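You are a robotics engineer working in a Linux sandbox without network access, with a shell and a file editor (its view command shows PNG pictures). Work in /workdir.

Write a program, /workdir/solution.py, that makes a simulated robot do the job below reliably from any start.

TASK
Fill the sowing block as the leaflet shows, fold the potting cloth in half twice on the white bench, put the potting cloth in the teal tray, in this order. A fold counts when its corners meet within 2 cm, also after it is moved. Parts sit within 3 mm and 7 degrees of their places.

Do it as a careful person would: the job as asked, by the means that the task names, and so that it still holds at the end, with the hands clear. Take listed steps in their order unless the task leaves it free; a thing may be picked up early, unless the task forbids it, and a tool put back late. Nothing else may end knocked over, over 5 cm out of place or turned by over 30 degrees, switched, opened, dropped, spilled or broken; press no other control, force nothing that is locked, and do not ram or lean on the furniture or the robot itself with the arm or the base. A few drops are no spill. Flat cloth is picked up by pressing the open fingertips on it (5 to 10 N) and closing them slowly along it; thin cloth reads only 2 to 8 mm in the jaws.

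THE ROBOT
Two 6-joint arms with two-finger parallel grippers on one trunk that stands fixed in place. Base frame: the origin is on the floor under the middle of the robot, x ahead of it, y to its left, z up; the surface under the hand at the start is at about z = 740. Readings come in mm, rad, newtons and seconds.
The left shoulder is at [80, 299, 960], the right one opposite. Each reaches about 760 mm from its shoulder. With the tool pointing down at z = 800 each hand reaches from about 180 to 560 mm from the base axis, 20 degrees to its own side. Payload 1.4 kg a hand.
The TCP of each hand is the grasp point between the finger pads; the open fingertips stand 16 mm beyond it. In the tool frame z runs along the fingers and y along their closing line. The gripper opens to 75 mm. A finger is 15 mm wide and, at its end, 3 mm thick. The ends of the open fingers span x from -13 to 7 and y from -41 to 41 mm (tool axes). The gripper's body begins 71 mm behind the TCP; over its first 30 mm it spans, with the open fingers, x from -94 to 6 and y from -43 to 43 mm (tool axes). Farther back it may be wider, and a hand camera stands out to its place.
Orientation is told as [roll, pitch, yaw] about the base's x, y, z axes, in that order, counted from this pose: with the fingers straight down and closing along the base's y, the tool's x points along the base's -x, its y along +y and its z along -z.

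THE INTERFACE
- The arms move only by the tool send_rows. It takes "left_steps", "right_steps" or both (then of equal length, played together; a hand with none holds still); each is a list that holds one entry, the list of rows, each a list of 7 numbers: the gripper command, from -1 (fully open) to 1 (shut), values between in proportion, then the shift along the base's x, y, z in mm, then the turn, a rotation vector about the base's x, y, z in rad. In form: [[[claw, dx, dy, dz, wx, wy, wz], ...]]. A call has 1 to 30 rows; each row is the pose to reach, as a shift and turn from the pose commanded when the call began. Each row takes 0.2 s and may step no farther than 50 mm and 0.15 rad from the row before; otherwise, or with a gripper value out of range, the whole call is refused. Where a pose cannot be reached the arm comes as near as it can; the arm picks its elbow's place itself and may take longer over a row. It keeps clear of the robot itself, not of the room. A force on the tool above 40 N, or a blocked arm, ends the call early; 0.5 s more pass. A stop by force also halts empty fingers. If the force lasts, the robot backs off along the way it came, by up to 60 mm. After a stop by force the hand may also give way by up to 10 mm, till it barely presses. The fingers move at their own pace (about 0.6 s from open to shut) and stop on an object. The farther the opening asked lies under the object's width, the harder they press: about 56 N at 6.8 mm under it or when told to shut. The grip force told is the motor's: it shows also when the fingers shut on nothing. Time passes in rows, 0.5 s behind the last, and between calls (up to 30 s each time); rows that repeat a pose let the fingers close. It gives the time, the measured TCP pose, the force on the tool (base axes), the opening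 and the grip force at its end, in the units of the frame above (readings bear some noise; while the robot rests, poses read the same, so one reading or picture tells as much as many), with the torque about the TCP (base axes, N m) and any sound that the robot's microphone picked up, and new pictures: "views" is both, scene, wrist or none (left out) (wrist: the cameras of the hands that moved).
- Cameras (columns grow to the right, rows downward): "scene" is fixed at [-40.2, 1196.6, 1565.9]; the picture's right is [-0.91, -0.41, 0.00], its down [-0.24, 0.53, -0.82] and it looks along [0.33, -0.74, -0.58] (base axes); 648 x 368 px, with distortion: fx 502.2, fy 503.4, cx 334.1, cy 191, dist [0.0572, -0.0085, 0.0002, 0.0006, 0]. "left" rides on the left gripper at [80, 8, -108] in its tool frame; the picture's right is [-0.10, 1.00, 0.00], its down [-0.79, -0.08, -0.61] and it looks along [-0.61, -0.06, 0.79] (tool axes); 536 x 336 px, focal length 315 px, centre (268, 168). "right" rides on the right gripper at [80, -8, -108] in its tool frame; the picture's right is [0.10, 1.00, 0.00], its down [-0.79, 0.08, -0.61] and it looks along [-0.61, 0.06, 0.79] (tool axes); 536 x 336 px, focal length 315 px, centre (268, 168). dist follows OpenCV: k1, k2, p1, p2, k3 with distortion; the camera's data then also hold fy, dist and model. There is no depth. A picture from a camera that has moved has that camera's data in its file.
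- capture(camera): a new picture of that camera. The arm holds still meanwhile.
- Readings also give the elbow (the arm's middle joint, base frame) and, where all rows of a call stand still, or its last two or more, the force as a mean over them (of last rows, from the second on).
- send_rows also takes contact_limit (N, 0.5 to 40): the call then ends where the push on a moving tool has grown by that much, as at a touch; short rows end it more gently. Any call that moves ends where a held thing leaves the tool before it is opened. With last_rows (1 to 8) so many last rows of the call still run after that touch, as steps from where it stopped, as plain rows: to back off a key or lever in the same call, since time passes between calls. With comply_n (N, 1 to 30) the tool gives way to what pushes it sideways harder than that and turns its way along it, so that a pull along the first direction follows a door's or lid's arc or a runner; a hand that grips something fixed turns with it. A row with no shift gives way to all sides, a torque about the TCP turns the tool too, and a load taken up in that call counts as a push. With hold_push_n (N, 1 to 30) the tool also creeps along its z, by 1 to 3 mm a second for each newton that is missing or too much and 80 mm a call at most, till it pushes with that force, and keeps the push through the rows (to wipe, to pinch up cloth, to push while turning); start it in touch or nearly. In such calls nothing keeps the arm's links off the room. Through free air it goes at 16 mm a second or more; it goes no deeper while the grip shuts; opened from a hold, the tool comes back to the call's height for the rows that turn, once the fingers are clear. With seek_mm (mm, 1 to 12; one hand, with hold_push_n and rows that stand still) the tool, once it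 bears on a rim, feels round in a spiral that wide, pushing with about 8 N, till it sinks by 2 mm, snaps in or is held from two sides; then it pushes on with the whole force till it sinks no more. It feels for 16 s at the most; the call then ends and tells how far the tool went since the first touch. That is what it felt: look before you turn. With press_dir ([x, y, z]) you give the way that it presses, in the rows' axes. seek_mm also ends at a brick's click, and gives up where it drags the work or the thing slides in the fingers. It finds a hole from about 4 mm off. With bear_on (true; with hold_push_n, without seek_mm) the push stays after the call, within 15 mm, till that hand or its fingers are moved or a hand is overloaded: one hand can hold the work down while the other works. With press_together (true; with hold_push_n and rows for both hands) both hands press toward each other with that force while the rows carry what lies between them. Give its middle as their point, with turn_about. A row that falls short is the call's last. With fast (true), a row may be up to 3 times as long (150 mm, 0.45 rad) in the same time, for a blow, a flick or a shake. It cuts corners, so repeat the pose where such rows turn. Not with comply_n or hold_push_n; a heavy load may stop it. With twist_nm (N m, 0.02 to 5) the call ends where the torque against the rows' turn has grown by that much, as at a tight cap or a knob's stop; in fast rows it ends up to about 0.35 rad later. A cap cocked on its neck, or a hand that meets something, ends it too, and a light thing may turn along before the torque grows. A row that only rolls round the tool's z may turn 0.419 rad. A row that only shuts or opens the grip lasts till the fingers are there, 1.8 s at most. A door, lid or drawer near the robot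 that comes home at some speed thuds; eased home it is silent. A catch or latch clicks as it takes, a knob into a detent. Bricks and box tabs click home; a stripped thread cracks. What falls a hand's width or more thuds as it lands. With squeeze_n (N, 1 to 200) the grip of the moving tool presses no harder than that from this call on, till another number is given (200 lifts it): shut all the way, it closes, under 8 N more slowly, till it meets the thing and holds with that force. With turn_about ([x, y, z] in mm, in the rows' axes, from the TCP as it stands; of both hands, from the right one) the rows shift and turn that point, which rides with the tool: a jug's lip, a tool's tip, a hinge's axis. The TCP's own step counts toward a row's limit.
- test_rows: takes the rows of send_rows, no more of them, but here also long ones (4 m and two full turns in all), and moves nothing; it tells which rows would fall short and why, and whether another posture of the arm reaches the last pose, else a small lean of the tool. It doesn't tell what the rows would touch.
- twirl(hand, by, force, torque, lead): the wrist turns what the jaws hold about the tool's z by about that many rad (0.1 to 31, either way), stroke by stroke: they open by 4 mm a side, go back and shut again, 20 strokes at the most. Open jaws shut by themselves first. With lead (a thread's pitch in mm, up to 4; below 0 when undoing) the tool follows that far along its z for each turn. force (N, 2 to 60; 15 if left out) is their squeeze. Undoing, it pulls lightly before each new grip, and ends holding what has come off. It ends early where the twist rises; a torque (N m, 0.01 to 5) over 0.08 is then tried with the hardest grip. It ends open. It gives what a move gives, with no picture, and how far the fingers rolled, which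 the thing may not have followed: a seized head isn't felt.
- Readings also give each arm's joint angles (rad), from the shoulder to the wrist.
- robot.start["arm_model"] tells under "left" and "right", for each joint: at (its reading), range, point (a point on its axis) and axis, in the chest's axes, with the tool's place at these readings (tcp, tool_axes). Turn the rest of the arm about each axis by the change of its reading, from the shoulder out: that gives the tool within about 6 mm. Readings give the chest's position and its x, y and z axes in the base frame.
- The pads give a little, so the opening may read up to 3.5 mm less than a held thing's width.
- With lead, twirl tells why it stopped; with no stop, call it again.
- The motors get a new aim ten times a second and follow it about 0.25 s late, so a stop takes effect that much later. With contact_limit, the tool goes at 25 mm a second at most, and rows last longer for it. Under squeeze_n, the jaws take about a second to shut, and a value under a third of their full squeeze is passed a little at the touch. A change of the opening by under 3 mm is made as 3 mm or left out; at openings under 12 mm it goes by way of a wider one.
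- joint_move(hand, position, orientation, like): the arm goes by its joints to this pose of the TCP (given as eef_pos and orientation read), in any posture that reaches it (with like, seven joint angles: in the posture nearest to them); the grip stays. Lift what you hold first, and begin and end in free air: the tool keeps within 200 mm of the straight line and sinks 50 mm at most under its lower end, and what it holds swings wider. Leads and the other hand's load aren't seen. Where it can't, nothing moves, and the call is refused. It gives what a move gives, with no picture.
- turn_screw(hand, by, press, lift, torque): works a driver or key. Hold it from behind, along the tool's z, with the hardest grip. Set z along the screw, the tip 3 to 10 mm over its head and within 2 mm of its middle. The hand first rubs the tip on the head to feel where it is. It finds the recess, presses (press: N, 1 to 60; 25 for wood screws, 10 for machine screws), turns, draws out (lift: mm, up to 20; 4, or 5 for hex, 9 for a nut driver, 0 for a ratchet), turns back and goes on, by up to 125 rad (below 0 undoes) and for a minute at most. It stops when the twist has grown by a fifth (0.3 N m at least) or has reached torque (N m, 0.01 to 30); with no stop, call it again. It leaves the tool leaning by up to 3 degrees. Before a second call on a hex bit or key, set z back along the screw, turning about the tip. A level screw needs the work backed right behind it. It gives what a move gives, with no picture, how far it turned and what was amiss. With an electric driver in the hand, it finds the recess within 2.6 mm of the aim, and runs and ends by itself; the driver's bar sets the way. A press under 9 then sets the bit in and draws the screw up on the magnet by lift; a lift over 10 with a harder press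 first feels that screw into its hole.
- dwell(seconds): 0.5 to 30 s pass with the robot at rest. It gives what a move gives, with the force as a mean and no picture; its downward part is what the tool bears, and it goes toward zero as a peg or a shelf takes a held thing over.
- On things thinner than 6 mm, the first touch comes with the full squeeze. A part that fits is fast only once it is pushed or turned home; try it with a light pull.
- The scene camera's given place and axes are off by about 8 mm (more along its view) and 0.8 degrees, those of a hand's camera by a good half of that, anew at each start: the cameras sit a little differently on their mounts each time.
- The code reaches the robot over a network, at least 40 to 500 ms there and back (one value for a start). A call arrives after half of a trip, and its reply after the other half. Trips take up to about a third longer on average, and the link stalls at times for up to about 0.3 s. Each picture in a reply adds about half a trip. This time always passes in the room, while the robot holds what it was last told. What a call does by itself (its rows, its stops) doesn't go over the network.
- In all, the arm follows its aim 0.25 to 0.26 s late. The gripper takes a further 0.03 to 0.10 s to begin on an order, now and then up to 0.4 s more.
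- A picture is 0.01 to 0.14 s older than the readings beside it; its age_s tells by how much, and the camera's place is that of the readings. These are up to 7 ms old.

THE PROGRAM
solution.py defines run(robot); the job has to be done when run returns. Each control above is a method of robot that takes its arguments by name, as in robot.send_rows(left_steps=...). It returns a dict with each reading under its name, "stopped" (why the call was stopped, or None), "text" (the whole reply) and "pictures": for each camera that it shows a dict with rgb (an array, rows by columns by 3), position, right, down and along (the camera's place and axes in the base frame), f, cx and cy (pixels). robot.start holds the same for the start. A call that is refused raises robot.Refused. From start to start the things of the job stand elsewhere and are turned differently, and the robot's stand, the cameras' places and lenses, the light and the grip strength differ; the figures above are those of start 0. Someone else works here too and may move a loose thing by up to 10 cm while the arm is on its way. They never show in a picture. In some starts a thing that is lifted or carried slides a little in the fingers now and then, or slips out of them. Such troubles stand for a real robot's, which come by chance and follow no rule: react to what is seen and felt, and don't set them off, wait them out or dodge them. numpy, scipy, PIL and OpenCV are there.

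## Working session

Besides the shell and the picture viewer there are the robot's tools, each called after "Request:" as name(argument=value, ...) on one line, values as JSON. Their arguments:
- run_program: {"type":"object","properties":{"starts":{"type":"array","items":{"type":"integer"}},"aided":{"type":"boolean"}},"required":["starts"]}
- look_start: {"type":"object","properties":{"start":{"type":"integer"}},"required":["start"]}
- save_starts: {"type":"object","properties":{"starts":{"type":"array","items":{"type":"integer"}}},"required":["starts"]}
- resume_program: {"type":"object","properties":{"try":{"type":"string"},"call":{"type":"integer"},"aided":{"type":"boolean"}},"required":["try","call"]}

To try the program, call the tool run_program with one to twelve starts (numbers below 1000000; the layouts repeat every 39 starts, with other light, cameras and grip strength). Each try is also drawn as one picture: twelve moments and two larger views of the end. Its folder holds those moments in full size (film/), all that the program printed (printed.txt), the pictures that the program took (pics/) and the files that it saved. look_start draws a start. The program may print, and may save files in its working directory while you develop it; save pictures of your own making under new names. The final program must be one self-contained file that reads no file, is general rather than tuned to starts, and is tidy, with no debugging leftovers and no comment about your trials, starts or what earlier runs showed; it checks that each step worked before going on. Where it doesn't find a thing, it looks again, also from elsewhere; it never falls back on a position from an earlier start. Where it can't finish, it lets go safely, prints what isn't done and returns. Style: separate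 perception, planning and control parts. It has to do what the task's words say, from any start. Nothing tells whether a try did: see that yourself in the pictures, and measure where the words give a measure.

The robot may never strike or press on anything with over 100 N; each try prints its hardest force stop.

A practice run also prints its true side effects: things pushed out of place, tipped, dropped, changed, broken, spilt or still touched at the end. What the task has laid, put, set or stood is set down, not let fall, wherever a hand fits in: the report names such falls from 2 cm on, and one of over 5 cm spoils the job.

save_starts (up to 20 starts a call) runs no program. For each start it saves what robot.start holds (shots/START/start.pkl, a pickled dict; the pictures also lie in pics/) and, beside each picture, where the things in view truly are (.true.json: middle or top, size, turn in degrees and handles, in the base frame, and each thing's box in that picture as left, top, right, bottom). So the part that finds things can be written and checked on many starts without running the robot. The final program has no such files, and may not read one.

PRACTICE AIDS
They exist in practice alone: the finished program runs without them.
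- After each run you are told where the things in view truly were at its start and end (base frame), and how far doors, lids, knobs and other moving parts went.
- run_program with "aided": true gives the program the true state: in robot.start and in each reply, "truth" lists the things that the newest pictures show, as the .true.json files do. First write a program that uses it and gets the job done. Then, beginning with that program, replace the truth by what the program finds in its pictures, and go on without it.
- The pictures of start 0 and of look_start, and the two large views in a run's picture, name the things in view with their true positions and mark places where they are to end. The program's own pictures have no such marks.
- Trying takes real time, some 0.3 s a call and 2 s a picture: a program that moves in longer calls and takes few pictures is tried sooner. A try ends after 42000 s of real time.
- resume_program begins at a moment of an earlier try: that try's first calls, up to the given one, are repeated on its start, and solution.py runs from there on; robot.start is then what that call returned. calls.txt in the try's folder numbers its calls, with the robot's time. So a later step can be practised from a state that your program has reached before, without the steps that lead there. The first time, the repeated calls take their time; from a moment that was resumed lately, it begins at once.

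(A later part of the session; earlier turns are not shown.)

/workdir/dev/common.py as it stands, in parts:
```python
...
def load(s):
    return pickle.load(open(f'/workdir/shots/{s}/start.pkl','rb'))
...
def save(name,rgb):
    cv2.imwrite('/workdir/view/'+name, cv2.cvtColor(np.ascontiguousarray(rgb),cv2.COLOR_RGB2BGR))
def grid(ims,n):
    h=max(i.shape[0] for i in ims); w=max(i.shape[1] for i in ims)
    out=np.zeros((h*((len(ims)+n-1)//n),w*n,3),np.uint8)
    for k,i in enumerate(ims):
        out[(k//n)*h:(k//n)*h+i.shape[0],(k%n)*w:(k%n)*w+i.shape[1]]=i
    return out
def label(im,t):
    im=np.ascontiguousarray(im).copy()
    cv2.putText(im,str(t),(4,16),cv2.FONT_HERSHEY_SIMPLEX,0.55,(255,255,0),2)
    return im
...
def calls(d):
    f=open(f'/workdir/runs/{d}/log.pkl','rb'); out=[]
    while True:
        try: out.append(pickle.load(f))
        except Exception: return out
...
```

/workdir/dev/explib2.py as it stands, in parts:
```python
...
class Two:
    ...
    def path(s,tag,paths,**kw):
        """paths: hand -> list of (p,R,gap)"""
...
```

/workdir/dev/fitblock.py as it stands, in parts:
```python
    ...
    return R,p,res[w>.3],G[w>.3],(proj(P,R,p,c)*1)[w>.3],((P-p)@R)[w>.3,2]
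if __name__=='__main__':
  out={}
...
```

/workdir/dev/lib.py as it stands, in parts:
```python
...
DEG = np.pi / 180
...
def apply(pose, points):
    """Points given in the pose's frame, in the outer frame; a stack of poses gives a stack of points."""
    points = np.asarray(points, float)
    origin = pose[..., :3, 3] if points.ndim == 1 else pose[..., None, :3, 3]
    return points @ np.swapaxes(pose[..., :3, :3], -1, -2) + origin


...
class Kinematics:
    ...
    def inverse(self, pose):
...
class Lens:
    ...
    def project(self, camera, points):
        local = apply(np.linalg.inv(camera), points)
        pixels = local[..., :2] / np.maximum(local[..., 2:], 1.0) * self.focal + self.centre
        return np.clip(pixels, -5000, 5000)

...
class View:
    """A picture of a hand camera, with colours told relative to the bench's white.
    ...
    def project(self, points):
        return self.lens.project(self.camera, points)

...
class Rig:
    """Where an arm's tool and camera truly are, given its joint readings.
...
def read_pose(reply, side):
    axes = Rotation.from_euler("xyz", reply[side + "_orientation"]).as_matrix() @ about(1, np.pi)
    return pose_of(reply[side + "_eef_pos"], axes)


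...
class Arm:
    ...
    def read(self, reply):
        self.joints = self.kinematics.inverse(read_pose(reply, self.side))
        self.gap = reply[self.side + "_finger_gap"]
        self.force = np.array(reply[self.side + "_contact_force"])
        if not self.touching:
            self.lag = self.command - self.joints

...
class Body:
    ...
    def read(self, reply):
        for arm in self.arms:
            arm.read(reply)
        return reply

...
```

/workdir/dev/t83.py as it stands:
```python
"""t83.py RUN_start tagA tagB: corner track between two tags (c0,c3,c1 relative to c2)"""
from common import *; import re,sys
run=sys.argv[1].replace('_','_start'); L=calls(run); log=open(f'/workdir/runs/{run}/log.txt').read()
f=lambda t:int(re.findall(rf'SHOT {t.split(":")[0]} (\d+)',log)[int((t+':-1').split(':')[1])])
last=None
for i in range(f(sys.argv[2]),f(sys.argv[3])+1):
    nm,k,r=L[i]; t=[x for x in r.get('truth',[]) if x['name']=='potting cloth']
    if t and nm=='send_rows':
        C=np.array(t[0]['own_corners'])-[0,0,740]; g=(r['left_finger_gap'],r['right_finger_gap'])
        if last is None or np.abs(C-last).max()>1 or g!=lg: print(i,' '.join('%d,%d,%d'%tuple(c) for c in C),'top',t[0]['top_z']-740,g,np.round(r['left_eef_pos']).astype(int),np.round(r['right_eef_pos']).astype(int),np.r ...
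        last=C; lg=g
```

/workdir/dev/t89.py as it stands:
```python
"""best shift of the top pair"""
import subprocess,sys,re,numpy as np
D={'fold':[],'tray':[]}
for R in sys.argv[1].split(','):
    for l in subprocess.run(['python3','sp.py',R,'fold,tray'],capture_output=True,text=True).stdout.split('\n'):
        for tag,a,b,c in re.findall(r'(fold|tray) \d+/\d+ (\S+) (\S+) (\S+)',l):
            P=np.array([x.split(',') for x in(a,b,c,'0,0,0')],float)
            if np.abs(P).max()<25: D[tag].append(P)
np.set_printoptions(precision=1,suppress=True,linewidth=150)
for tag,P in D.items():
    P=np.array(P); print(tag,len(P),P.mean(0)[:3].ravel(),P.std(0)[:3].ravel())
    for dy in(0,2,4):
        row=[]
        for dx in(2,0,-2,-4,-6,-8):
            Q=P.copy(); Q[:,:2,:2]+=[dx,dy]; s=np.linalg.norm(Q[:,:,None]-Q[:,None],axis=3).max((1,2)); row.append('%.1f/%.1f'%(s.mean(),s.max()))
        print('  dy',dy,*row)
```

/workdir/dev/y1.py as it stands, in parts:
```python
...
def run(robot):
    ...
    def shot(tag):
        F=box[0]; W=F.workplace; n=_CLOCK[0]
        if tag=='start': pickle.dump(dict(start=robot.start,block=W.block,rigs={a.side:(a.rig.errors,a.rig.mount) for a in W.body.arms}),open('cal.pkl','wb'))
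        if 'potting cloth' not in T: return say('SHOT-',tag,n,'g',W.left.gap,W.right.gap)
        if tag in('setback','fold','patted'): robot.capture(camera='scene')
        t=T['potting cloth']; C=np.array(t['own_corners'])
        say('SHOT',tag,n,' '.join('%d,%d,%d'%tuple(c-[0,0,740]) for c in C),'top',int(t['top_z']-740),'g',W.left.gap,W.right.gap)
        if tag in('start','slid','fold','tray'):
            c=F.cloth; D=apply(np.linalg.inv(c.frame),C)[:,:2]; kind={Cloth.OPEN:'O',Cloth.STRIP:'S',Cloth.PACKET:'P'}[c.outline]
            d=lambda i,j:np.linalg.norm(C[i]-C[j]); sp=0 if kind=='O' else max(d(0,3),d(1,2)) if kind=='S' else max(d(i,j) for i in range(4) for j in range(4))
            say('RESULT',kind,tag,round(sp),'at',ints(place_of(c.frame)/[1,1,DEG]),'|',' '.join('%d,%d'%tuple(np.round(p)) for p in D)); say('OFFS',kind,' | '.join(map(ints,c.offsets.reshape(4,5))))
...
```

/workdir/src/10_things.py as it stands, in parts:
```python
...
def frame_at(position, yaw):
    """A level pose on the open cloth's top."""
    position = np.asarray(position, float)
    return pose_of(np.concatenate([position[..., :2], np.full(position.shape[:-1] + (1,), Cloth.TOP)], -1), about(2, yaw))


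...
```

```bash
cd /workdir/dev; python3 t83.py 095_88 press fold:1 2>&1 | cut -c1-130 | head -30; python3 t83.py 095_66 press fold:1 2>&1 | cut -c1-130 | head -24; cat t84.py
```

```text
577 357,22,1 676,-33,1 681,-31,2 364,18,5 top 17.0 (47.5, 44.1) [376   5 757] [ 355 -114  763] [-1.  2. 16.] [ 0.  0. 13.]
578 389,13,4 668,-35,1 670,-28,1 387,3,36 top 36.0 (5.3, 8.7) [391   2 758] [ 370 -118  762] [-2.  1. 15.] [-1.  2. 14.]
579 389,13,4 668,-35,1 670,-28,1 387,3,36 top 36.0 (5.3, 24.3) [391   2 758] [ 364 -116  763] [-3.  1. 16.] [ 0.  0. 13.]
580 389,13,4 668,-35,1 670,-28,1 387,3,36 top 36.0 (5.3, 11.4) [391   2 758] [ 370 -119  761] [-3.  1. 16.] [-2.  0. 15.]
581 389,13,4 668,-35,1 670,-28,1 387,3,36 top 36.0 (5.3, 24.3) [391   2 758] [ 364 -116  763] [-3.  2. 15.] [ 1.  1. 14.]
582 389,13,4 668,-35,1 670,-28,1 387,3,36 top 36.0 (5.3, 12.2) [391   2 758] [ 371 -119  762] [-3.  0. 16.] [-2.  1. 16.]
583 389,13,4 668,-35,1 670,-28,1 387,3,36 top 36.0 (5.3, 23.9) [391   2 758] [ 364 -116  763] [-2.  2. 16.] [ 1.  1. 13.]
584 389,13,4 668,-35,1 670,-28,1 387,3,36 top 36.0 (5.3, 12.2) [391   2 758] [ 371 -119  762] [-2.  1. 16.] [-3.  2. 15.]
585 389,12,7 668,-35,1 666,-18,1 385,2,39 top 39.0 (4.2, 12.2) [390  -1 764] [ 370 -114  767] [ 1. -1. -1.] [ 1.  0. -1.]
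586 394,11,21 669,-35,1 666,-18,1 391,1,54 top 54.0 (3.8, 12.2) [396  -2 778] [ 379 -110  781] [ 0. -2. -1.] [ 1.  0. -0.]
587 269,33,132 484,9,1 479,26,1 276,20,162 top 162.0 (3.8, 12.2) [274  18 886] [248 -86 893] [ 2. -1.  0.] [ 1.  1. -0.]
588 359,20,113 483,9,1 479,26,1 368,8,142 top 142.0 (3.8, 12.2) [366   6 867] [ 344 -106  861] [-3.  1.  1.] [-2. -0.  0.]
593 413,25,68 484,9,1 479,26,1 424,14,97 top 97.0 (3.8, 12.2) [422  13 822] [ 416 -105  814] [-5.  1. -1.] [-3.  0.  0.]
598 443,26,13 486,12,1 480,29,1 456,17,42 top 42.0 (3.8, 12.2) [453  15 767] [ 458 -102  766] [-6.  2.  2.] [-2. -1.  1.]
599 434,35,18 485,12,1 480,29,1 461,16,35 top 44.0 (29.6, 29.6) [448  15 770] [441 -98 771] [ 2. -1.  0.] [1. 1. 0.]
600 471,39,11 485,12,1 480,29,1 482,29,7 top 28.0 (29.6, 29.6) [499  17 771] [490 -98 773] [-5.  3.  1.] [-4. -2.  1.]
601 466,42,4 484,13,0 478,30,0 479,32,1 top 28.0 (29.6, 29.6) [491  23 757] [ 483 -102  759] [ 0. -0. 13.] [ 1.  1. 13.]
602 464,43,6 483,13,1 478,30,1 479,32,2 top 28.0 (29.6, 29.6) [492  24 764] [ 483 -102  765] [-2.  1. -2.] [ 2.  0. -0.]
603 466,42,9 484,13,1 479,29,1 480,32,4 top 28.0 (29.6, 29.6) [500  18 850] [ 490 -100  846] [ 6. -3. -1.] [3. 1. 1.]
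605 466,42,9 484,13,1 479,29,1 480,32,4 top 28.0 (29.6, 0.0) [268 520 978] [380 -93 896] [0. 0. 1.] [-1.  1. -0.]
524 329,28,1 631,40,1 632,45,2 338,25,3 top 19.0 (47.9, 44.9) [344  25 755] [ 353 -116  759] [-1.  1. 17.] [-2.  0. 15.]
525 361,24,1 636,34,1 637,39,2 359,15,27 top 27.0 (8.2, 6.8) [362  25 754] [ 367 -114  758] [-3.  0. 17.] [-3.  0. 17.]
526 360,28,1 636,34,1 637,39,2 355,23,21 top 24.0 (23.5, 23.5) [362  24 754] [ 361 -114  759] [-1. -0. 12.] [ 1.  1. 15.]
527 366,26,1 636,34,1 637,38,2 363,17,28 top 28.0 (7.5, 3.4) [366  25 754] [ 368 -114  758] [-2. -0. 15.] [-2.  0. 16.]
528 365,24,1 636,34,1 637,38,2 361,24,21 top 29.0 (24.1, 3.4) [367  24 754] [ 368 -114  758] [ 1.  1. 11.] [-3.  0. 17.]
529 369,23,2 636,34,1 637,38,2 369,23,31 top 31.0 (4.8, 3.4) [368  25 754] [ 368 -114  758] [-2.  0. 14.] [-2. -0. 16.]
530 370,23,3 636,34,1 637,38,2 369,23,32 top 32.0 (3.7, 3.4) [368  22 758] [ 368 -111  761] [-2.  0.  0.] [ 4.  1. -2.]
531 365,26,16 636,34,1 637,38,2 364,26,45 top 45.0 (3.7, 3.4) [362  23 772] [ 374 -107  776] [-1. -0. -1.] [ 1.  0. -1.]
532 246,19,126 467,29,1 467,34,2 247,19,155 top 155.0 (3.7, 3.4) [244  19 884] [ 258 -114  887] [ 2. -0. -1.] [ 1.  0. -0.]
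533 337,25,105 467,29,1 467,34,2 344,25,133 top 133.0 (3.7, 3.4) [340  25 864] [ 354 -110  862] [-1.  0.  0.] [-1.  0.  0.]
538 401,18,63 467,29,1 467,34,2 411,20,89 top 90.0 (3.7, 3.4) [407  19 822] [ 431 -114  819] [-1.  0.  1.] [-4. -1.  0.]
543 439,22,12 463,31,1 464,35,3 453,23,37 top 38.0 (3.7, 3.4) [448  23 773] [ 459 -110  766] [-2.  1.  1.] [-6. -2.  1.]
544 432,25,28 466,32,1 468,36,3 449,23,37 top 37.0 (30.3, 29.9) [433  24 764] [ 451 -109  766] [ 1. -0.  0.] [ 2. -0. -2.]
545 461,36,8 467,32,1 468,35,3 479,27,5 top 30.0 (30.3, 29.9) [483  32 767] [ 498 -102  767] [-5.  2.  0.] [-1. -1.  0.]
546 458,38,2 466,32,0 467,36,1 478,28,2 top 30.0 (30.3, 29.9) [480  35 758] [ 495 -104  757] [-2. -0. 15.] [-0. -0. 15.]
548 458,38,11 466,32,1 468,35,3 479,27,5 top 30.0 (30.3, 29.9) [482  30 843] [ 500 -103  842] [-5.  2. -1.] [-1. -0. -1.]
550 458,38,11 466,32,1 468,35,3 479,27,5 top 30.0 (30.3, 0.0) [270 521 980] [379 -95 898] [ 0.  1. -1.] [-2. -2.  0.]
"""fold-1 pinch: fingertips in the cloth's true frame, and the draw-in"""
from common import *; import re,sys,glob,os
os.chdir('/tmp'); sys.path.insert(0,'/workdir/dev'); from lib import *
import json
CACHE='/workdir/dev/t84.json'; rows=json.load(open(CACHE)) if os.path.exists(CACHE) else {}
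OWN=np.array([[-171,165],[-171,-158],[171,-165],[172,158]])
for R in sys.argv[1].split(','):
  for d in sorted(glob.glob(f'/workdir/runs/{R}_start*')):
    run=d.split('/')[-1]
    if run in rows or not os.path.exists(d+'/log.txt') or not os.path.exists(d+'/cal.pkl'): continue
    log=open(d+'/log.txt').read(); m=re.search(r'RESULT S fold (\d+)',log)
    if not m: continue
    L=calls(run); cal=pickle.load(open(d+'/cal.pkl','rb')); n=int(re.search(r'SHOT fold (\d+)',log)[1]); rigs={}
    for s in('left','right'): rigs[s]=Rig(L[0][2],s); rigs[s].errors,rigs[s].mount=cal['rigs'][s]
    G=lambda i:L[i][2].get('left_finger_gap',0)
    a=[i for i in range(n) if G(i)>44 and G(i)<52 and L[i][2]['left_eef_pos'][2]<770 and L[i][0]=='send_rows']
    if not a: continue
    a=a[-1]
    b=next(i for i in range(a,n) if L[i][0]=='send_rows' and G(i)<3.5); mid=[i for i in range(a,b) if 12<G(i)<22]
    def C(i):
        while True:
            t=[x for x in L[i][2].get('truth',[]) if x['name']=='potting cloth']
            if t: return np.array(t[0]['own_corners'])[:,:2]
            i-=1
    c=C(a); z=(c-c.mean(0))@[1,1j]; o=(OWN-OWN.mean(0))@[1,1j]; rot_=np.sum(z*o.conj()); rot_/=abs(rot_)
    loc=lambda p:((np.array(p)[...,:2]-c.mean(0))@[1,1j])/rot_
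    out=[]
    for s in rigs:
        r=L[a][2]; T=rigs[s].tool(rigs[s].kinematics.inverse(read_pose(r,s))); P=apply(T,np.array([[0,k*r[s+'_finger_gap']/2,16] for k in(1,-1)])); P=P[np.argsort(loc(P).real)]; q=loc(P)
        out+=[q.real.mean(),q.imag.mean(),q.imag[1]-q.imag[0],P[1,2]-P[0,2],np.degrees(np.arcsin(abs(T[2,0]))),r[s+'_contact_force'][2]]
    mv=lambda i:[v for k in (loc(C(i))-loc(c)) for v in (k.real,k.imag)]
    rows[run]=[int(m[1]),out,mv(mid[0]) if mid else None,mv(b)]
json.dump(rows,open(CACHE,'w'))
f=lambda v:' '.join('%3.0f'%x for x in v) if v else '-'
for run,(sp,o,m,e) in sorted(rows.items(),key=lambda kv:kv[1][1][int(sys.argv[2])]):
    if run[:3] in sys.argv[1]: print(run.replace('_start','/').ljust(8),'%2d'%sp,'L %5.1f %5.1f %4.1f %4.1f %2.0f %2.0f R %5.1f %4.0f'%tuple(o[:8]),'|',f(m and [m[0],m[1],m[6],m[2],m[4]]),'|',f([e[0],e[1],e[6],e[2],e[4]]))
```

```bash
cd /workdir; ls runs/095_start66/pics | tail -30 | tr '\n' ' '; grep -n "SHOT" runs/095_start66/log.txt | cut -c1-100; sed -n 1,60p dev/common.py
```

```text
638_right.json 638_right.png 642_right.json 642_right.png 645_right.json 645_right.png 649_right.json 649_right.png 652_right.json 652_right.png 655_right.json 655_right.png 659_right.json 659_right.png 672_right.json 672_right.png 675_right.json 675_right.png 679_right.json 679_right.png 682_right.json 682_right.png 685_right.json 685_right.png 688_right.json 688_right.png 692_right.json 692_right.png 699_scene.json 699_scene.png 220:[437 782s] SHOT start 437 220,195,2 233,-128,1 576,-120,1 562,203,1 top 3 g 0.0 0.0
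229:[468 855s] SHOT fold 467 466,197,1 460,-126,1 460,-132,3 462,189,3 top 18 g 24.5 0.7
237:[490 916s] SHOT slid 490 308,238,1 587,134,1 589,139,2 314,232,3 top 19 g 73.1 0.7
247:[513 963s] SHOT slid 513 327,28,1 631,40,1 632,45,2 335,25,3 top 19 g 73.1 0.0
254:[524 991s] SHOT press 524 329,28,1 631,40,1 632,45,2 338,25,3 top 19 g 47.9 44.9
258:[531 1008s] SHOT pinched 531 365,26,16 636,34,1 637,38,2 364,26,45 top 45 g 3.7 3.4
261:[537 1017s] SHOT in 537 337,25,105 467,29,1 467,34,2 344,25,133 top 133 g 3.7 3.4
264:[542 1024s] SHOT in 542 401,18,63 467,29,1 468,34,2 411,20,89 top 90 g 3.7 3.4
265:[543 1027s] SHOT laid 543 439,22,12 463,31,1 464,35,3 453,23,37 top 38 g 3.7 3.4
266:[546 1033s] SHOT under 546 458,38,2 466,32,0 467,36,1 478,28,2 top 30 g 30.3 29.9
268:[559 1056s] SHOT fold 558 458,38,11 466,32,1 468,35,3 479,27,5 top 30 g 30.3 0.0
278:[591 1126s] SHOT slid 591 431,55,11 439,61,1 437,64,3 448,71,5 top 27 g 73.1 0.0
286:[608 1158s] SHOT beak 608 431,55,11 439,61,1 437,64,3 448,71,5 top 27 g 73.1 42.2
287:[610 1162s] SHOT gripped 610 431,55,11 439,61,1 437,64,3 448,71,5 top 28 g 73.1 4.1
288:[612 1170s] SHOT in 612 351,-220,19 359,-219,5 356,-216,7 366,-208,9 top 31 g 73.1 4.1
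290:[624 1193s] SHOT tray 624 351,-220,19 359,-219,5 356,-216,7 366,-208,9 top 31 g 73.1 0.0
297:[644 1226s] SHOT patted 643 351,-219,17 359,-219,5 357,-216,7 366,-208,9 top 31 g 73.1 6.1
import pickle, json, numpy as np, cv2
def load(s):
    return pickle.load(open(f'/workdir/shots/{s}/start.pkl','rb'))
def truth(s):
    T={}
    for c in ('scene','left','right'):
        for t in json.load(open(f'/workdir/shots/{s}/pics/000_{c}.true.json'))['things']:
            T.setdefault(t['name'],t)
    return T
def save(name,rgb):
    cv2.imwrite('/workdir/view/'+name, cv2.cvtColor(np.ascontiguousarray(rgb),cv2.COLOR_RGB2BGR))
def grid(ims,n):
    h=max(i.shape[0] for i in ims); w=max(i.shape[1] for i in ims)
    out=np.zeros((h*((len(ims)+n-1)//n),w*n,3),np.uint8)
    for k,i in enumerate(ims):
        out[(k//n)*h:(k//n)*h+i.shape[0],(k%n)*w:(k%n)*w+i.shape[1]]=i
    return out
def label(im,t):
    im=np.ascontiguousarray(im).copy()
    cv2.putText(im,str(t),(4,16),cv2.FONT_HERSHEY_SIMPLEX,0.55,(255,255,0),2)
    return im
from scipy.spatial.transform import Rotation as Rot
def up(i,k): return cv2.resize(np.ascontiguousarray(i),None,fx=k,fy=k,interpolation=cv2.INTER_CUBIC)
def rlog(d): return pickle.load(open(f'/workdir/runs/{d}/log.pkl','rb'))
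def calls(d):
    f=open(f'/workdir/runs/{d}/log.pkl','rb'); out=[]
    while True:
        try: out.append(pickle.load(f))
        except Exception: return out
def scatter(x,y,c=None,xl=None,yl=None,title='',size=260,step=None):
    x,y=np.asarray(x,float),np.asarray(y,float); xl=xl or (x.min(),x.max()); yl=yl or (y.min(),y.max()); im=np.full((size,size,3),255,np.uint8)
    f=lambda a,b:(int((a-xl[0])/(xl[1]-xl[0])*size),int(size-(b-yl[0])/(yl[1]-yl[0])*size))
    if step:
        for a in np.arange(np.ceil(xl[0]/step)*step,xl[1],step): cv2.line(im,f(a,yl[0]),f(a,yl[1]),(225,)*3 if a else (120,)*3)
        for a in np.arange(np.ceil(yl[0]/step)*step,yl[1],step): cv2.line(im,f(xl[0],a),f(xl[1],a),(225,)*3 if a else (120,)*3)
    c=np.zeros(len(x)) if c is None else (np.asarray(c,float)-np.min(c))/(np.ptp(c)+1e-9)
    for a,b,k in zip(x,y,c): cv2.circle(im,f(a,b),2,(int(255*k),0,int(255*(1-k))),-1)
    cv2.rectangle(im,(0,0),(size-1,size-1),(0,0,0)); cv2.putText(im,title,(4,14),0,.45,(0,0,0)); return im
```

```bash
cd /workdir/dev; cat > t93.py <<'E'
from common import *; import sys,glob,re
ims=[]
for n in sys.argv[2].split(','):
    d=f'/workdir/runs/{sys.argv[1]}_start{n}'; f=sorted(glob.glob(d+'/pics/*_right.png'),key=lambda s:int(s.split('/')[-1].split('_')[0]))[-1]
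    ims.append(label(cv2.imread(f)[::-1,::-1,::-1],n))
save('a.png',grid(ims,3))
E
python3 t93.py 095 66,68,73,77,88,82
```

```text
(no output)
```

View /workdir/view/a.png

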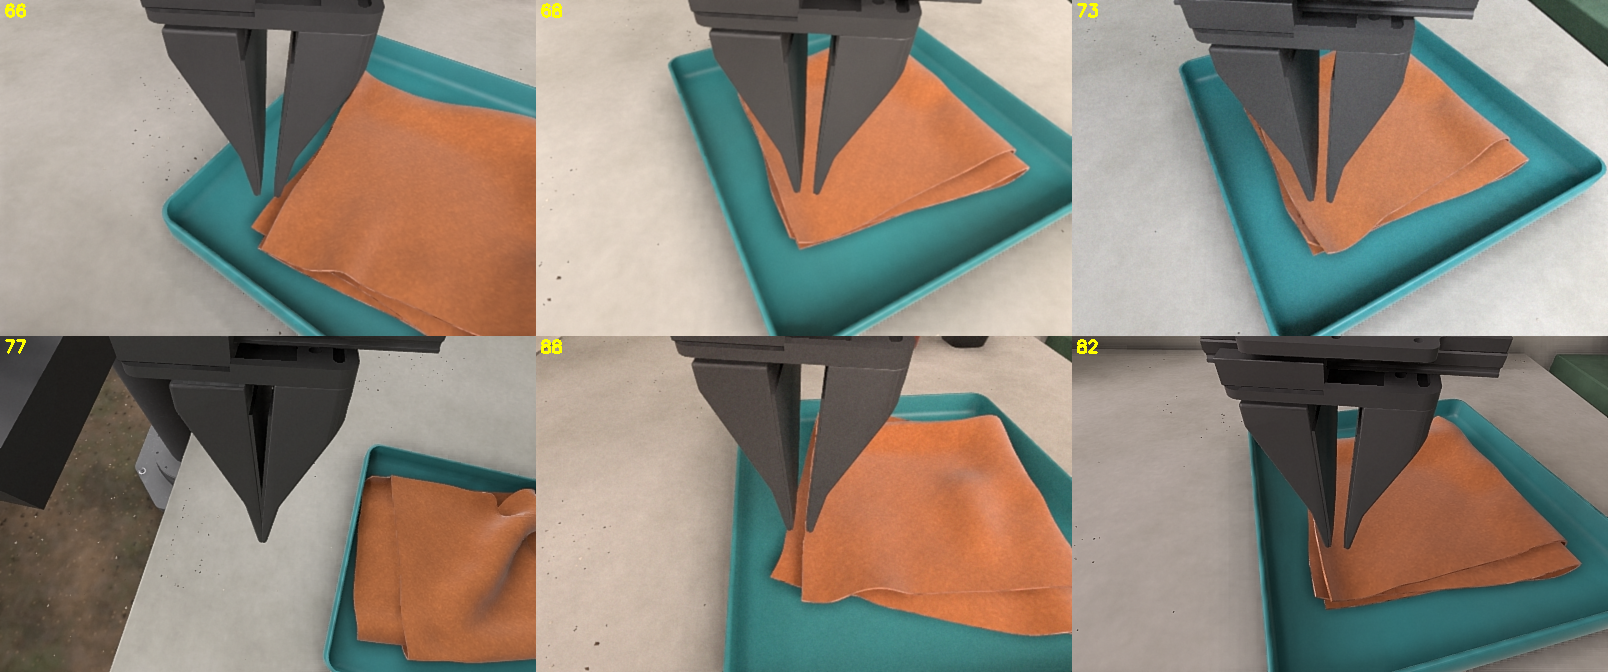

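```bash
cd /workdir/dev; python3 - <<'E'
from common import *
L=calls('095_start68')
for i in (0,len(L)-1):
  for j in range(i,-1,-1):
    t=[x for x in L[j][2].get('truth',[]) if x['name']=='potting cloth']
    if t: print(j,t[0]); break
E
grep -h "OFFS" ../runs/095_start{68,77,88,66}/log.txt | cut -c1-120; sed -n '/class Outline/,$p' ../src/10_things.py
```

```text
0 {'name': 'potting cloth', 'centre': [460.0, -25.0, 741.0], 'corners': [[299.0, -195.0, 741.0], [641.0, -171.0, 741.0], [612.0, 151.0, 741.0], [270.0, 127.0, 742.0]], 'top_z': 743.0, 'own_corners': [[270.0, 127.0, 742.0], [299.0, -195.0, 741.0], [641.0, -171.0, 741.0], [612.0, 151.0, 741.0]], 'lies_open': 1.0}
635 {'name': 'potting cloth', 'centre': [574.0, -370.0, 749.0], 'corners': [[522.0, -474.0, 759.0], [670.0, -406.0, 751.0], [630.0, -270.0, 752.0], [470.0, -330.0, 758.0]], 'top_z': 774.0, 'own_corners': [[470.0, -330.0, 758.0], [475.0, -333.0, 745.0], [472.0, -331.0, 747.0], [475.0, -326.0, 757.0]], 'lies_open': 0.26}
[454 741s] OFFS O 1 2 3 2 1 | 1 1 2 2 0 | 4 2 1 2 1 | 0 2 2 2 2
[485 811s] OFFS S -1 -1 6 0 -2 | 8 5 1 1 1 | 1 -3 -3 -2 7 | 4 2 1 1 2
[506 859s] OFFS S -4 -3 5 0 0 | 4 2 -1 -1 -1 | 2 -4 -3 -2 7 | 3 0 -2 0 0
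[551 941s] OFFS P 2 -1 -4 -2 0 | 1 1 -1 1 2 | -1 2 1 -4 -11 | -17 1 1 4 3
[580 996s] OFFS P 1 -1 -4 0 -1 | 1 1 0 3 6 | -1 1 1 -5 -13 | - 0 1 4 3
[613 1062s] OFFS P -1 -2 -5 -3 -4 | 1 1 0 3 3 | -1 -2 -4 -7 -14 | - 3 1 2 2
[448 840s] OFFS O 2 3 4 0 -1 | 1 0 1 2 2 | 0 1 0 1 1 | 0 1 1 2 2
[480 920s] OFFS S 0 2 11 4 -2 | -3 14 9 5 1 | 1 2 1 -2 7 | 1 1 0 1 3
[501 971s] OFFS S -1 1 11 4 -1 | -3 14 9 5 1 | 2 3 0 -4 4 | 2 1 0 1 2
[547 1064s] OFFS P 0 -2 -5 -3 -2 | 0 4 4 6 7 | -1 -1 -1 -7 -16 | - 15 9 5 2
[577 1129s] OFFS P 0 -1 -3 -1 -2 | 0 5 6 8 4 | -1 0 0 -5 -14 | - 17 6 5 4
[607 1192s] OFFS P -1 0 1 7 0 | 0 3 4 6 4 | -1 9 7 1 -3 | 5 15 10 9 0
[489 986s] OFFS O -1 -1 6 - - | 3 -2 0 -1 0 | -3 -1 1 2 0 | 0 1 0 -1 -2
[510 1033s] OFFS O 3 4 4 3 -5 | - 0 1 2 3 | 1 2 1 2 0 | 0 1 1 1 1
[542 1114s] OFFS S -1 -1 7 -1 -3 | 6 4 1 0 1 | 0 -3 -3 -2 7 | 3 1 0 1 1
[562 1164s] OFFS S -2 -2 6 1 -2 | 6 3 0 0 -1 | 2 -3 -2 -4 7 | 2 -1 0 1 2
[614 1281s] OFFS P -8 0 -2 -3 -5 | -5 1 5 12 -6 | -8 -1 -2 -2 -2 | -2 1 2 6 -8
[645 1350s] OFFS P -2 2 -1 -4 -7 | -19 -2 5 10 8 | -5 2 -1 -4 -5 | 1 0 3 7 -3
[707 1483s] OFFS P -7 -3 -2 -1 0 | -2 4 4 6 4 | -3 2 -3 -4 -7 | 6 5 9 14 -5
[437 782s] OFFS O 0 1 2 2 1 | 2 2 0 0 1 | 2 3 1 1 0 | 0 0 1 2 2
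[468 855s] OFFS S -1 -2 6 0 -2 | 8 5 1 0 1 | 1 -4 -4 -3 7 | 3 2 1 1 1
[490 916s] OFFS S - -2 2 -1 - | - -2 -4 -3 -2 | 0 -2 0 0 1 | 3 -5 -13 -19 -23
[513 963s] OFFS S -2 -7 4 0 1 | 1 -1 -3 -2 -1 | 2 -5 -3 -1 2 | 8 -1 -7 -11 -15
[559 1056s] OFFS P 1 -2 -7 -3 -1 | -2 3 0 0 3 | -1 -1 0 -4 -8 | -7 3 1 2 -1
[591 1126s] OFFS P 0 -2 -6 -3 -1 | -2 3 0 0 2 | -2 0 -2 -4 -8 | -9 8 3 1 -1
[624 1193s] OFFS P 0 -2 -5 -3 1 | 0 3 -1 0 2 | 0 1 -1 -5 -9 | -18 3 2 1 0
class Outline:
    """A level rectangle by half its size, with five stations on each side from +x round to -y.

    Bulges move the stations outward, and height is how far the border may stand up.
    """

    def __init__(self, half, bulges=0.0, sides=(0, 1, 2, 3), height=0.0):
        self.half, self.height = np.array(half, float), height
        self.normals = np.repeat(about(2, np.array(sides) * np.pi / 2)[..., 0], 5, 0)
        along = np.cross(UP, self.normals) * np.tile([-0.9, -0.45, 0, 0.45, 0.9], len(sides))[:, None]
        self.points = (self.normals + along) * np.r_[half, 0] + self.normals * np.reshape(bulges, (-1, 1))


class Cloth:
    """The potting cloth with its wavy hem: open, folded once and folded twice. The last fold lies at -x of its frame."""

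    TOP = BENCH + 1
    OPEN = Outline([171, 162], [[1, 0, 7, 2, 1], [-5, -12, -8, -7, 0], [1, -10, -6, -6, 2], [-1, -1, 8, 5, 5]])
    STRIP = Outline([84, 162], height=20)
    PACKET = Outline([81, 85], height=30)
    END = Outline([30, 84], sides=(0, 1, 3))


class Tray:
    """The teal tray. Its frame lies on the bench under its middle."""

    INNER = np.array([107.0, 117.0])
    OUTER = Outline(INNER + 4)
    FLOOR, RIM = BENCH + 4, BENCH + 25


def frame_at(position, yaw):
    """A level pose on the open cloth's top."""
    position = np.asarray(position, float)
    return pose_of(np.concatenate([position[..., :2], np.full(position.shape[:-1] + (1,), Cloth.TOP)], -1), about(2, yaw))


def place_of(frame):
    """The x, y and yaw of a level frame."""
    return np.r_[frame[:2, 3], heading(frame[:3, 0])]
```

```bash
cd /workdir/dev; sed -n '/^class View/,/^class /p' ../src/20_see.py | head -90; cat t74.py | sed -n 3,14p | cut -c1-250
```

```text
class View:
    """A picture of a hand camera, with colours told relative to the bench's white.

    load and other are the hulls of what the hand holds, in the tool frame, and of the other arm.
    """

    def __init__(self, picture, rig, joints, gap, load=(), other=()):
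        self.rig, self.lens, self.joints, self.gap, self.load, self.other = rig, rig.lens, joints, gap, load, other
        rgb = picture["rgb"].astype(np.float32)
        self.edges = cv2.GaussianBlur(np.sqrt(rgb + 8), (0, 0), 0.7)
        right, down = (cv2.Sobel(self.edges, -1, *order, scale=1 / 8) for order in ((1, 0), (0, 1)))
        self.tensor = cv2.GaussianBlur(np.dstack([(right * right).sum(2), (right * down).sum(2), (down * down).sum(2)]), (0, 0), 1.2)
        self.place()
        smooth = cv2.GaussianBlur(rgb, (0, 0), 0.8) + 6
        relative = smooth / self.bench_white(smooth)
        self.light = relative.mean(2)
        self.red = np.log(relative[..., 0] / relative[..., 1])
        self.blue = np.log(relative[..., 2] / relative[..., 1])

    def place(self, pitch=0.0):
        """Take the camera's pose from the rig's present calibration, with the wrist pitched by so much more."""
        self.tool = self.rig.tool(self.joints + pitch * np.eye(6)[3])
        self.camera = self.tool @ self.rig.mount
        pixels = grid_of(*map(np.arange, self.lens.shape))[:, ::-1]
        beyond = np.abs(self.on_plane(pixels, TRUNK_MIDDLE[2] + TRUNK_HALF[2]) - TRUNK_MIDDLE) - TRUNK_HALF
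        past_trunk = (beyond[:, :2].max(1) > 8) | (self.camera[0, 3] > 250) | (self.camera[2, 3] < 860)
        self.free = self.lens.free_of(self.rig.mount, Hand.hulls(self.gap)) * past_trunk.reshape(self.lens.shape)

    def bench_white(self, rgb):
        pixels = grid_of(np.arange(0, self.lens.shape[1], 4), np.arange(0, self.lens.shape[0], 4))
        colours, spots = sample(rgb, pixels), self.on_plane(pixels, BENCH)
        plain = ((sample(self.free, pixels) > 0.5) & (colours.max(1) < 1.35 * colours.min(1)) & (colours[:, 1] > 100)
                 & (np.abs(spots[:, 0] - 450) < 300) & (np.abs(spots[:, 1]) < 650))
        if plain.sum() > 150:
            self.rig.white = np.median(colours[plain], 0)
        return self.rig.white

    def project(self, points):
        return self.lens.project(self.camera, points)

    def on_plane(self, pixels, height):
        rays = np.concatenate([(pixels - self.lens.centre) / self.lens.focal, np.ones_like(pixels[..., :1])], -1)
        rays = rays @ self.camera[:3, :3].T
        return self.camera[:3, 3] + rays * (height - self.camera[2, 3]) / np.minimum(rays[..., 2:], -1e-3)

    def free_of(self, hulls, margin=2):
        return self.free * self.lens.free_of(self.camera, hulls, margin)

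    def normals(self, points, directions):
        """Pixels of points on an edge, and the edge's normals in the picture."""
        pixels = self.project(points)
        along = unit(self.project(points + directions * 0.5) - pixels)
        return pixels, along[..., ::-1] * [1, -1]

    def find_edges(self, pixels, normals, reach):
        """Offset and weight of the strongest colour edge within reach along each normal."""
        steps = np.arange(-reach - 0.5, reach + 0.51, 0.25)
        profile = sample(self.edges, pixels[:, None] + steps[:, None] * normals[:, None])
        slope, steps = np.linalg.norm(profile[:, 4:] - profile[:, :-4], axis=2), steps[2:-2]
        peak, strength = slope.argmax(1), slope.max(1)
        crest = np.maximum(slope - 0.8 * strength[:, None], 0) * (np.abs(steps - steps[peak, None]) < 1.1)
        offsets = (crest * steps).sum(1) / (crest.sum(1) + 1e-9)
        return offsets, np.minimum(strength / 1.2, 1) * (peak > 0) * (peak < len(steps) - 1)


@dataclass
class Fit:
os.chdir('/tmp'); sys.path.insert(0,'/workdir/dev'); from lib import *
rows=[]
for R in sys.argv[1].split(','):
  for d in sorted(glob.glob(f'/workdir/runs/{R}_start*')):
    run=d.split('/')[-1]; log=open(d+'/log.txt').read()
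    if 'SHOT press' not in log or 'SHOT pinched' not in log: continue
    L=calls(run); cal=pickle.load(open(d+'/cal.pkl','rb')); rig=Rig(L[0][2],'left'); rig.errors,rig.mount=cal['rigs']['left']
    a=int(re.search(r'SHOT press (\d+)',log).group(1)); b=int(re.search(r'SHOT pinched (\d+)',log).group(1))
    def C(i):
        while True:
            t=[x for x in L[i][2].get('truth',[]) if x['name']=='potting cloth']
            if t: return np.array(t[0]['own_corners'])
```

```bash
cd /workdir/dev; cat > rect.py <<'E'
"""helpers: views of a run before a tag, rectified"""
from common import *; import re,sys,glob,os
os.chdir('/tmp'); sys.path.insert(0,'/workdir/dev'); from lib import *
def runviews(run,tag,k=-1,count=3):
    run=run.replace('_','_start'); d='/workdir/runs/'+run; log=open(d+'/log.txt').read(); L=calls(run); cal=pickle.load(open(d+'/cal.pkl','rb'))
    m=list(re.finditer(rf'SHOT {tag} (\d+) (\S+ \S+ \S+ \S+)[^\n]*\n[^\n]*RESULT (\w) \w+ \d+ at (\S+) (\S+) (\S+)',log))[k]
    n=int(m[1]); C=np.array([c.split(',') for c in m[2].split()],float)+[0,0,740]; F=frame_at([float(m[4]),float(m[5])],float(m[6])*DEG); V=[]
    for i in range(n,0,-1):
        if L[i][0]=='capture' and L[i][1]['camera']!='scene':
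            s=L[i][1]['camera']; rig=Rig(cal.get('start') or L[0][2],s); rig.errors,rig.mount=cal['rigs'][s]; r=next(x[2] for x in L[i::-1] if s+'_eef_pos' in x[2])
            p=L[i][2]['pictures'][s]
            V.append((View(p,rig,rig.kinematics.inverse(read_pose(r,s)),r[s+'_finger_gap']),p['rgb']))
            if len(V)==count: break
    return V,F,C
def rectify(view,rgb,F,lo,hi,z=0,k=2):
    X,Y=np.meshgrid(np.arange(lo[0],hi[0],1/k),np.arange(hi[1],lo[1],-1/k)); P=apply(F,np.dstack([X,Y,X*0+z])); px=view.project(P).astype(np.float32)
    return cv2.remap(rgb,px[...,0],px[...,1],cv2.INTER_CUBIC)
if __name__=='__main__':
    ims=[]
    for run in sys.argv[1].split(','):
        V,F,C=runviews(run,sys.argv[2],int(sys.argv[3]) if len(sys.argv)>3 else -1)
        for v,rgb in V:
            im=rectify(v,rgb,F,(20,-120),(120,120),2,2); c=apply(np.linalg.inv(F),v.camera[:3,3])
            for g in range(0,480,40): im[g,::4]=255
            for g in range(0,200,40): im[::4,g]=255
            ims.append(label(im,run[4:]+' %d,%d,%d'%tuple(c)))
    save('a.png',grid(ims,9))
E
python3 rect.py 095_68,095_73,095_82,095_75,095_84,095_85 fold
```

```text
(no output)
```

View /workdir/view/a.png

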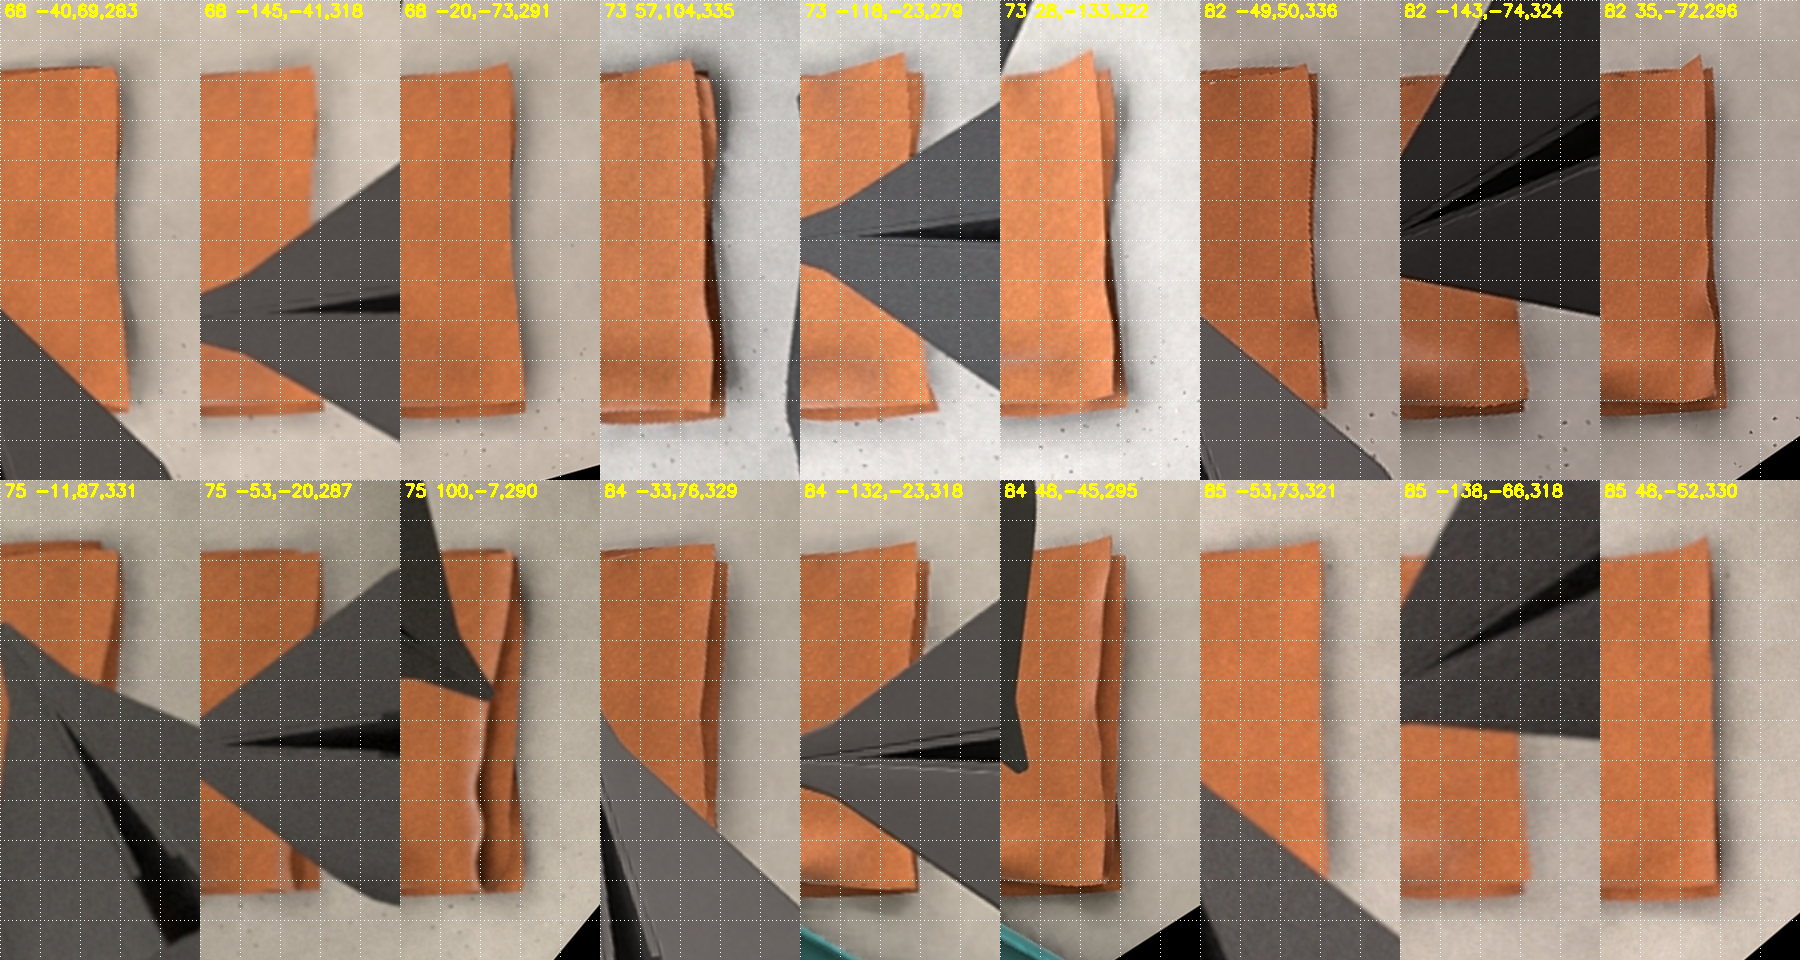

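```bash
cd /workdir/dev; cat > t94.py <<'E'
from rect import *
ims=[]
for a in sys.argv[1:]:
    run,tag,k=a.split(':'); V,F,C=runviews(run,tag,int(k))
    for v,rgb in V: ims.append(label(rectify(v,rgb,F,(-125,-200),(125,200),2,1),a[4:]))
save('a.png',grid(ims,6))
E
python3 t94.py 095_66:slid:0 095_66:slid:1 095_77:fold:0 095_88:slid:1; grep -E "slide|drape|flip|teal" ../runs/095_start66/log.txt | cut -c1-150; python3 t89.py 084,095
```

```text
[428 766s]   search teal tray (array([ 435.06, -301.01,   74.19]), np.float64(1.0), np.float64(3.2))
[437 782s] drape 0.1 [308, 35, -1, 12, 13, 12, 13, 0, 0, 6, 8, 20, 20]
[468 855s] flip inf False
[468 855s] slide 0 0.1 [499. -59.  92.] [ 402.   79.   92.   16. -127.  -82.   20.   18.]
[490 916s] flip inf False
[490 916s] slide 1 0.1 [499. -59.  92.] [499. -60.  92. -39.   1.  -0.  14.   7.]
[513 963s] flip 0.2 [328, 27, 3, -83, -1, 0, 29, -2, 1, 28, 1, -26, 30, 0, 0, 17, -1, -11, 17, -1, -25, 18]
[568 1072s]   search teal tray (array([ 434.73, -299.97,   74.19]), np.float64(1.0), np.float64(3.2))
[568 1072s] slide 0 1.1 [501. -35.  77.] [498. -19.  75.  12. -39. -88.  22.  29.]
[601 1143s]   search teal tray (array([ 434.52, -299.89,   74.4 ]), np.float64(1.0), np.float64(3.3))
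[633 1208s]   search teal tray (array([ 436.2 , -299.04, -106.21]), np.float64(0.75), np.float64(4.6))
fold 19 [-1.3  2.3 11.8  4.  -4.1  8.8 -2.8 -3.6 -1.8] [4.3 4.  2.4 3.5 3.1 3.4 2.2 3.3 0.5]
  dy 0 18.2/34.1 17.6/34.9 17.3/35.9 17.3/36.9 17.5/38.1 18.0/39.2
  dy 2 18.7/35.8 18.2/36.7 17.9/37.6 17.9/38.6 18.1/39.6 18.6/40.8
  dy 4 19.4/37.6 18.9/38.4 18.7/39.3 18.7/40.2 18.9/41.3 19.4/42.4
tray 20 [-0.5  4.2 12.4  5.2 -3.2  9.5 -4.  -4.  -1.8] [5.8 6.7 2.5 4.9 2.7 3.9 4.2 3.9 0.6]
  dy 0 20.4/44.3 19.9/42.4 19.6/40.5 19.6/38.5 19.7/36.6 20.1/34.7
  dy 2 21.1/44.0 20.7/42.0 20.5/40.1 20.4/38.1 20.6/36.2 21.0/36.3
  dy 4 22.1/43.7 21.7/41.7 21.5/39.8 21.5/37.8 21.6/37.4 22.0/38.1
```

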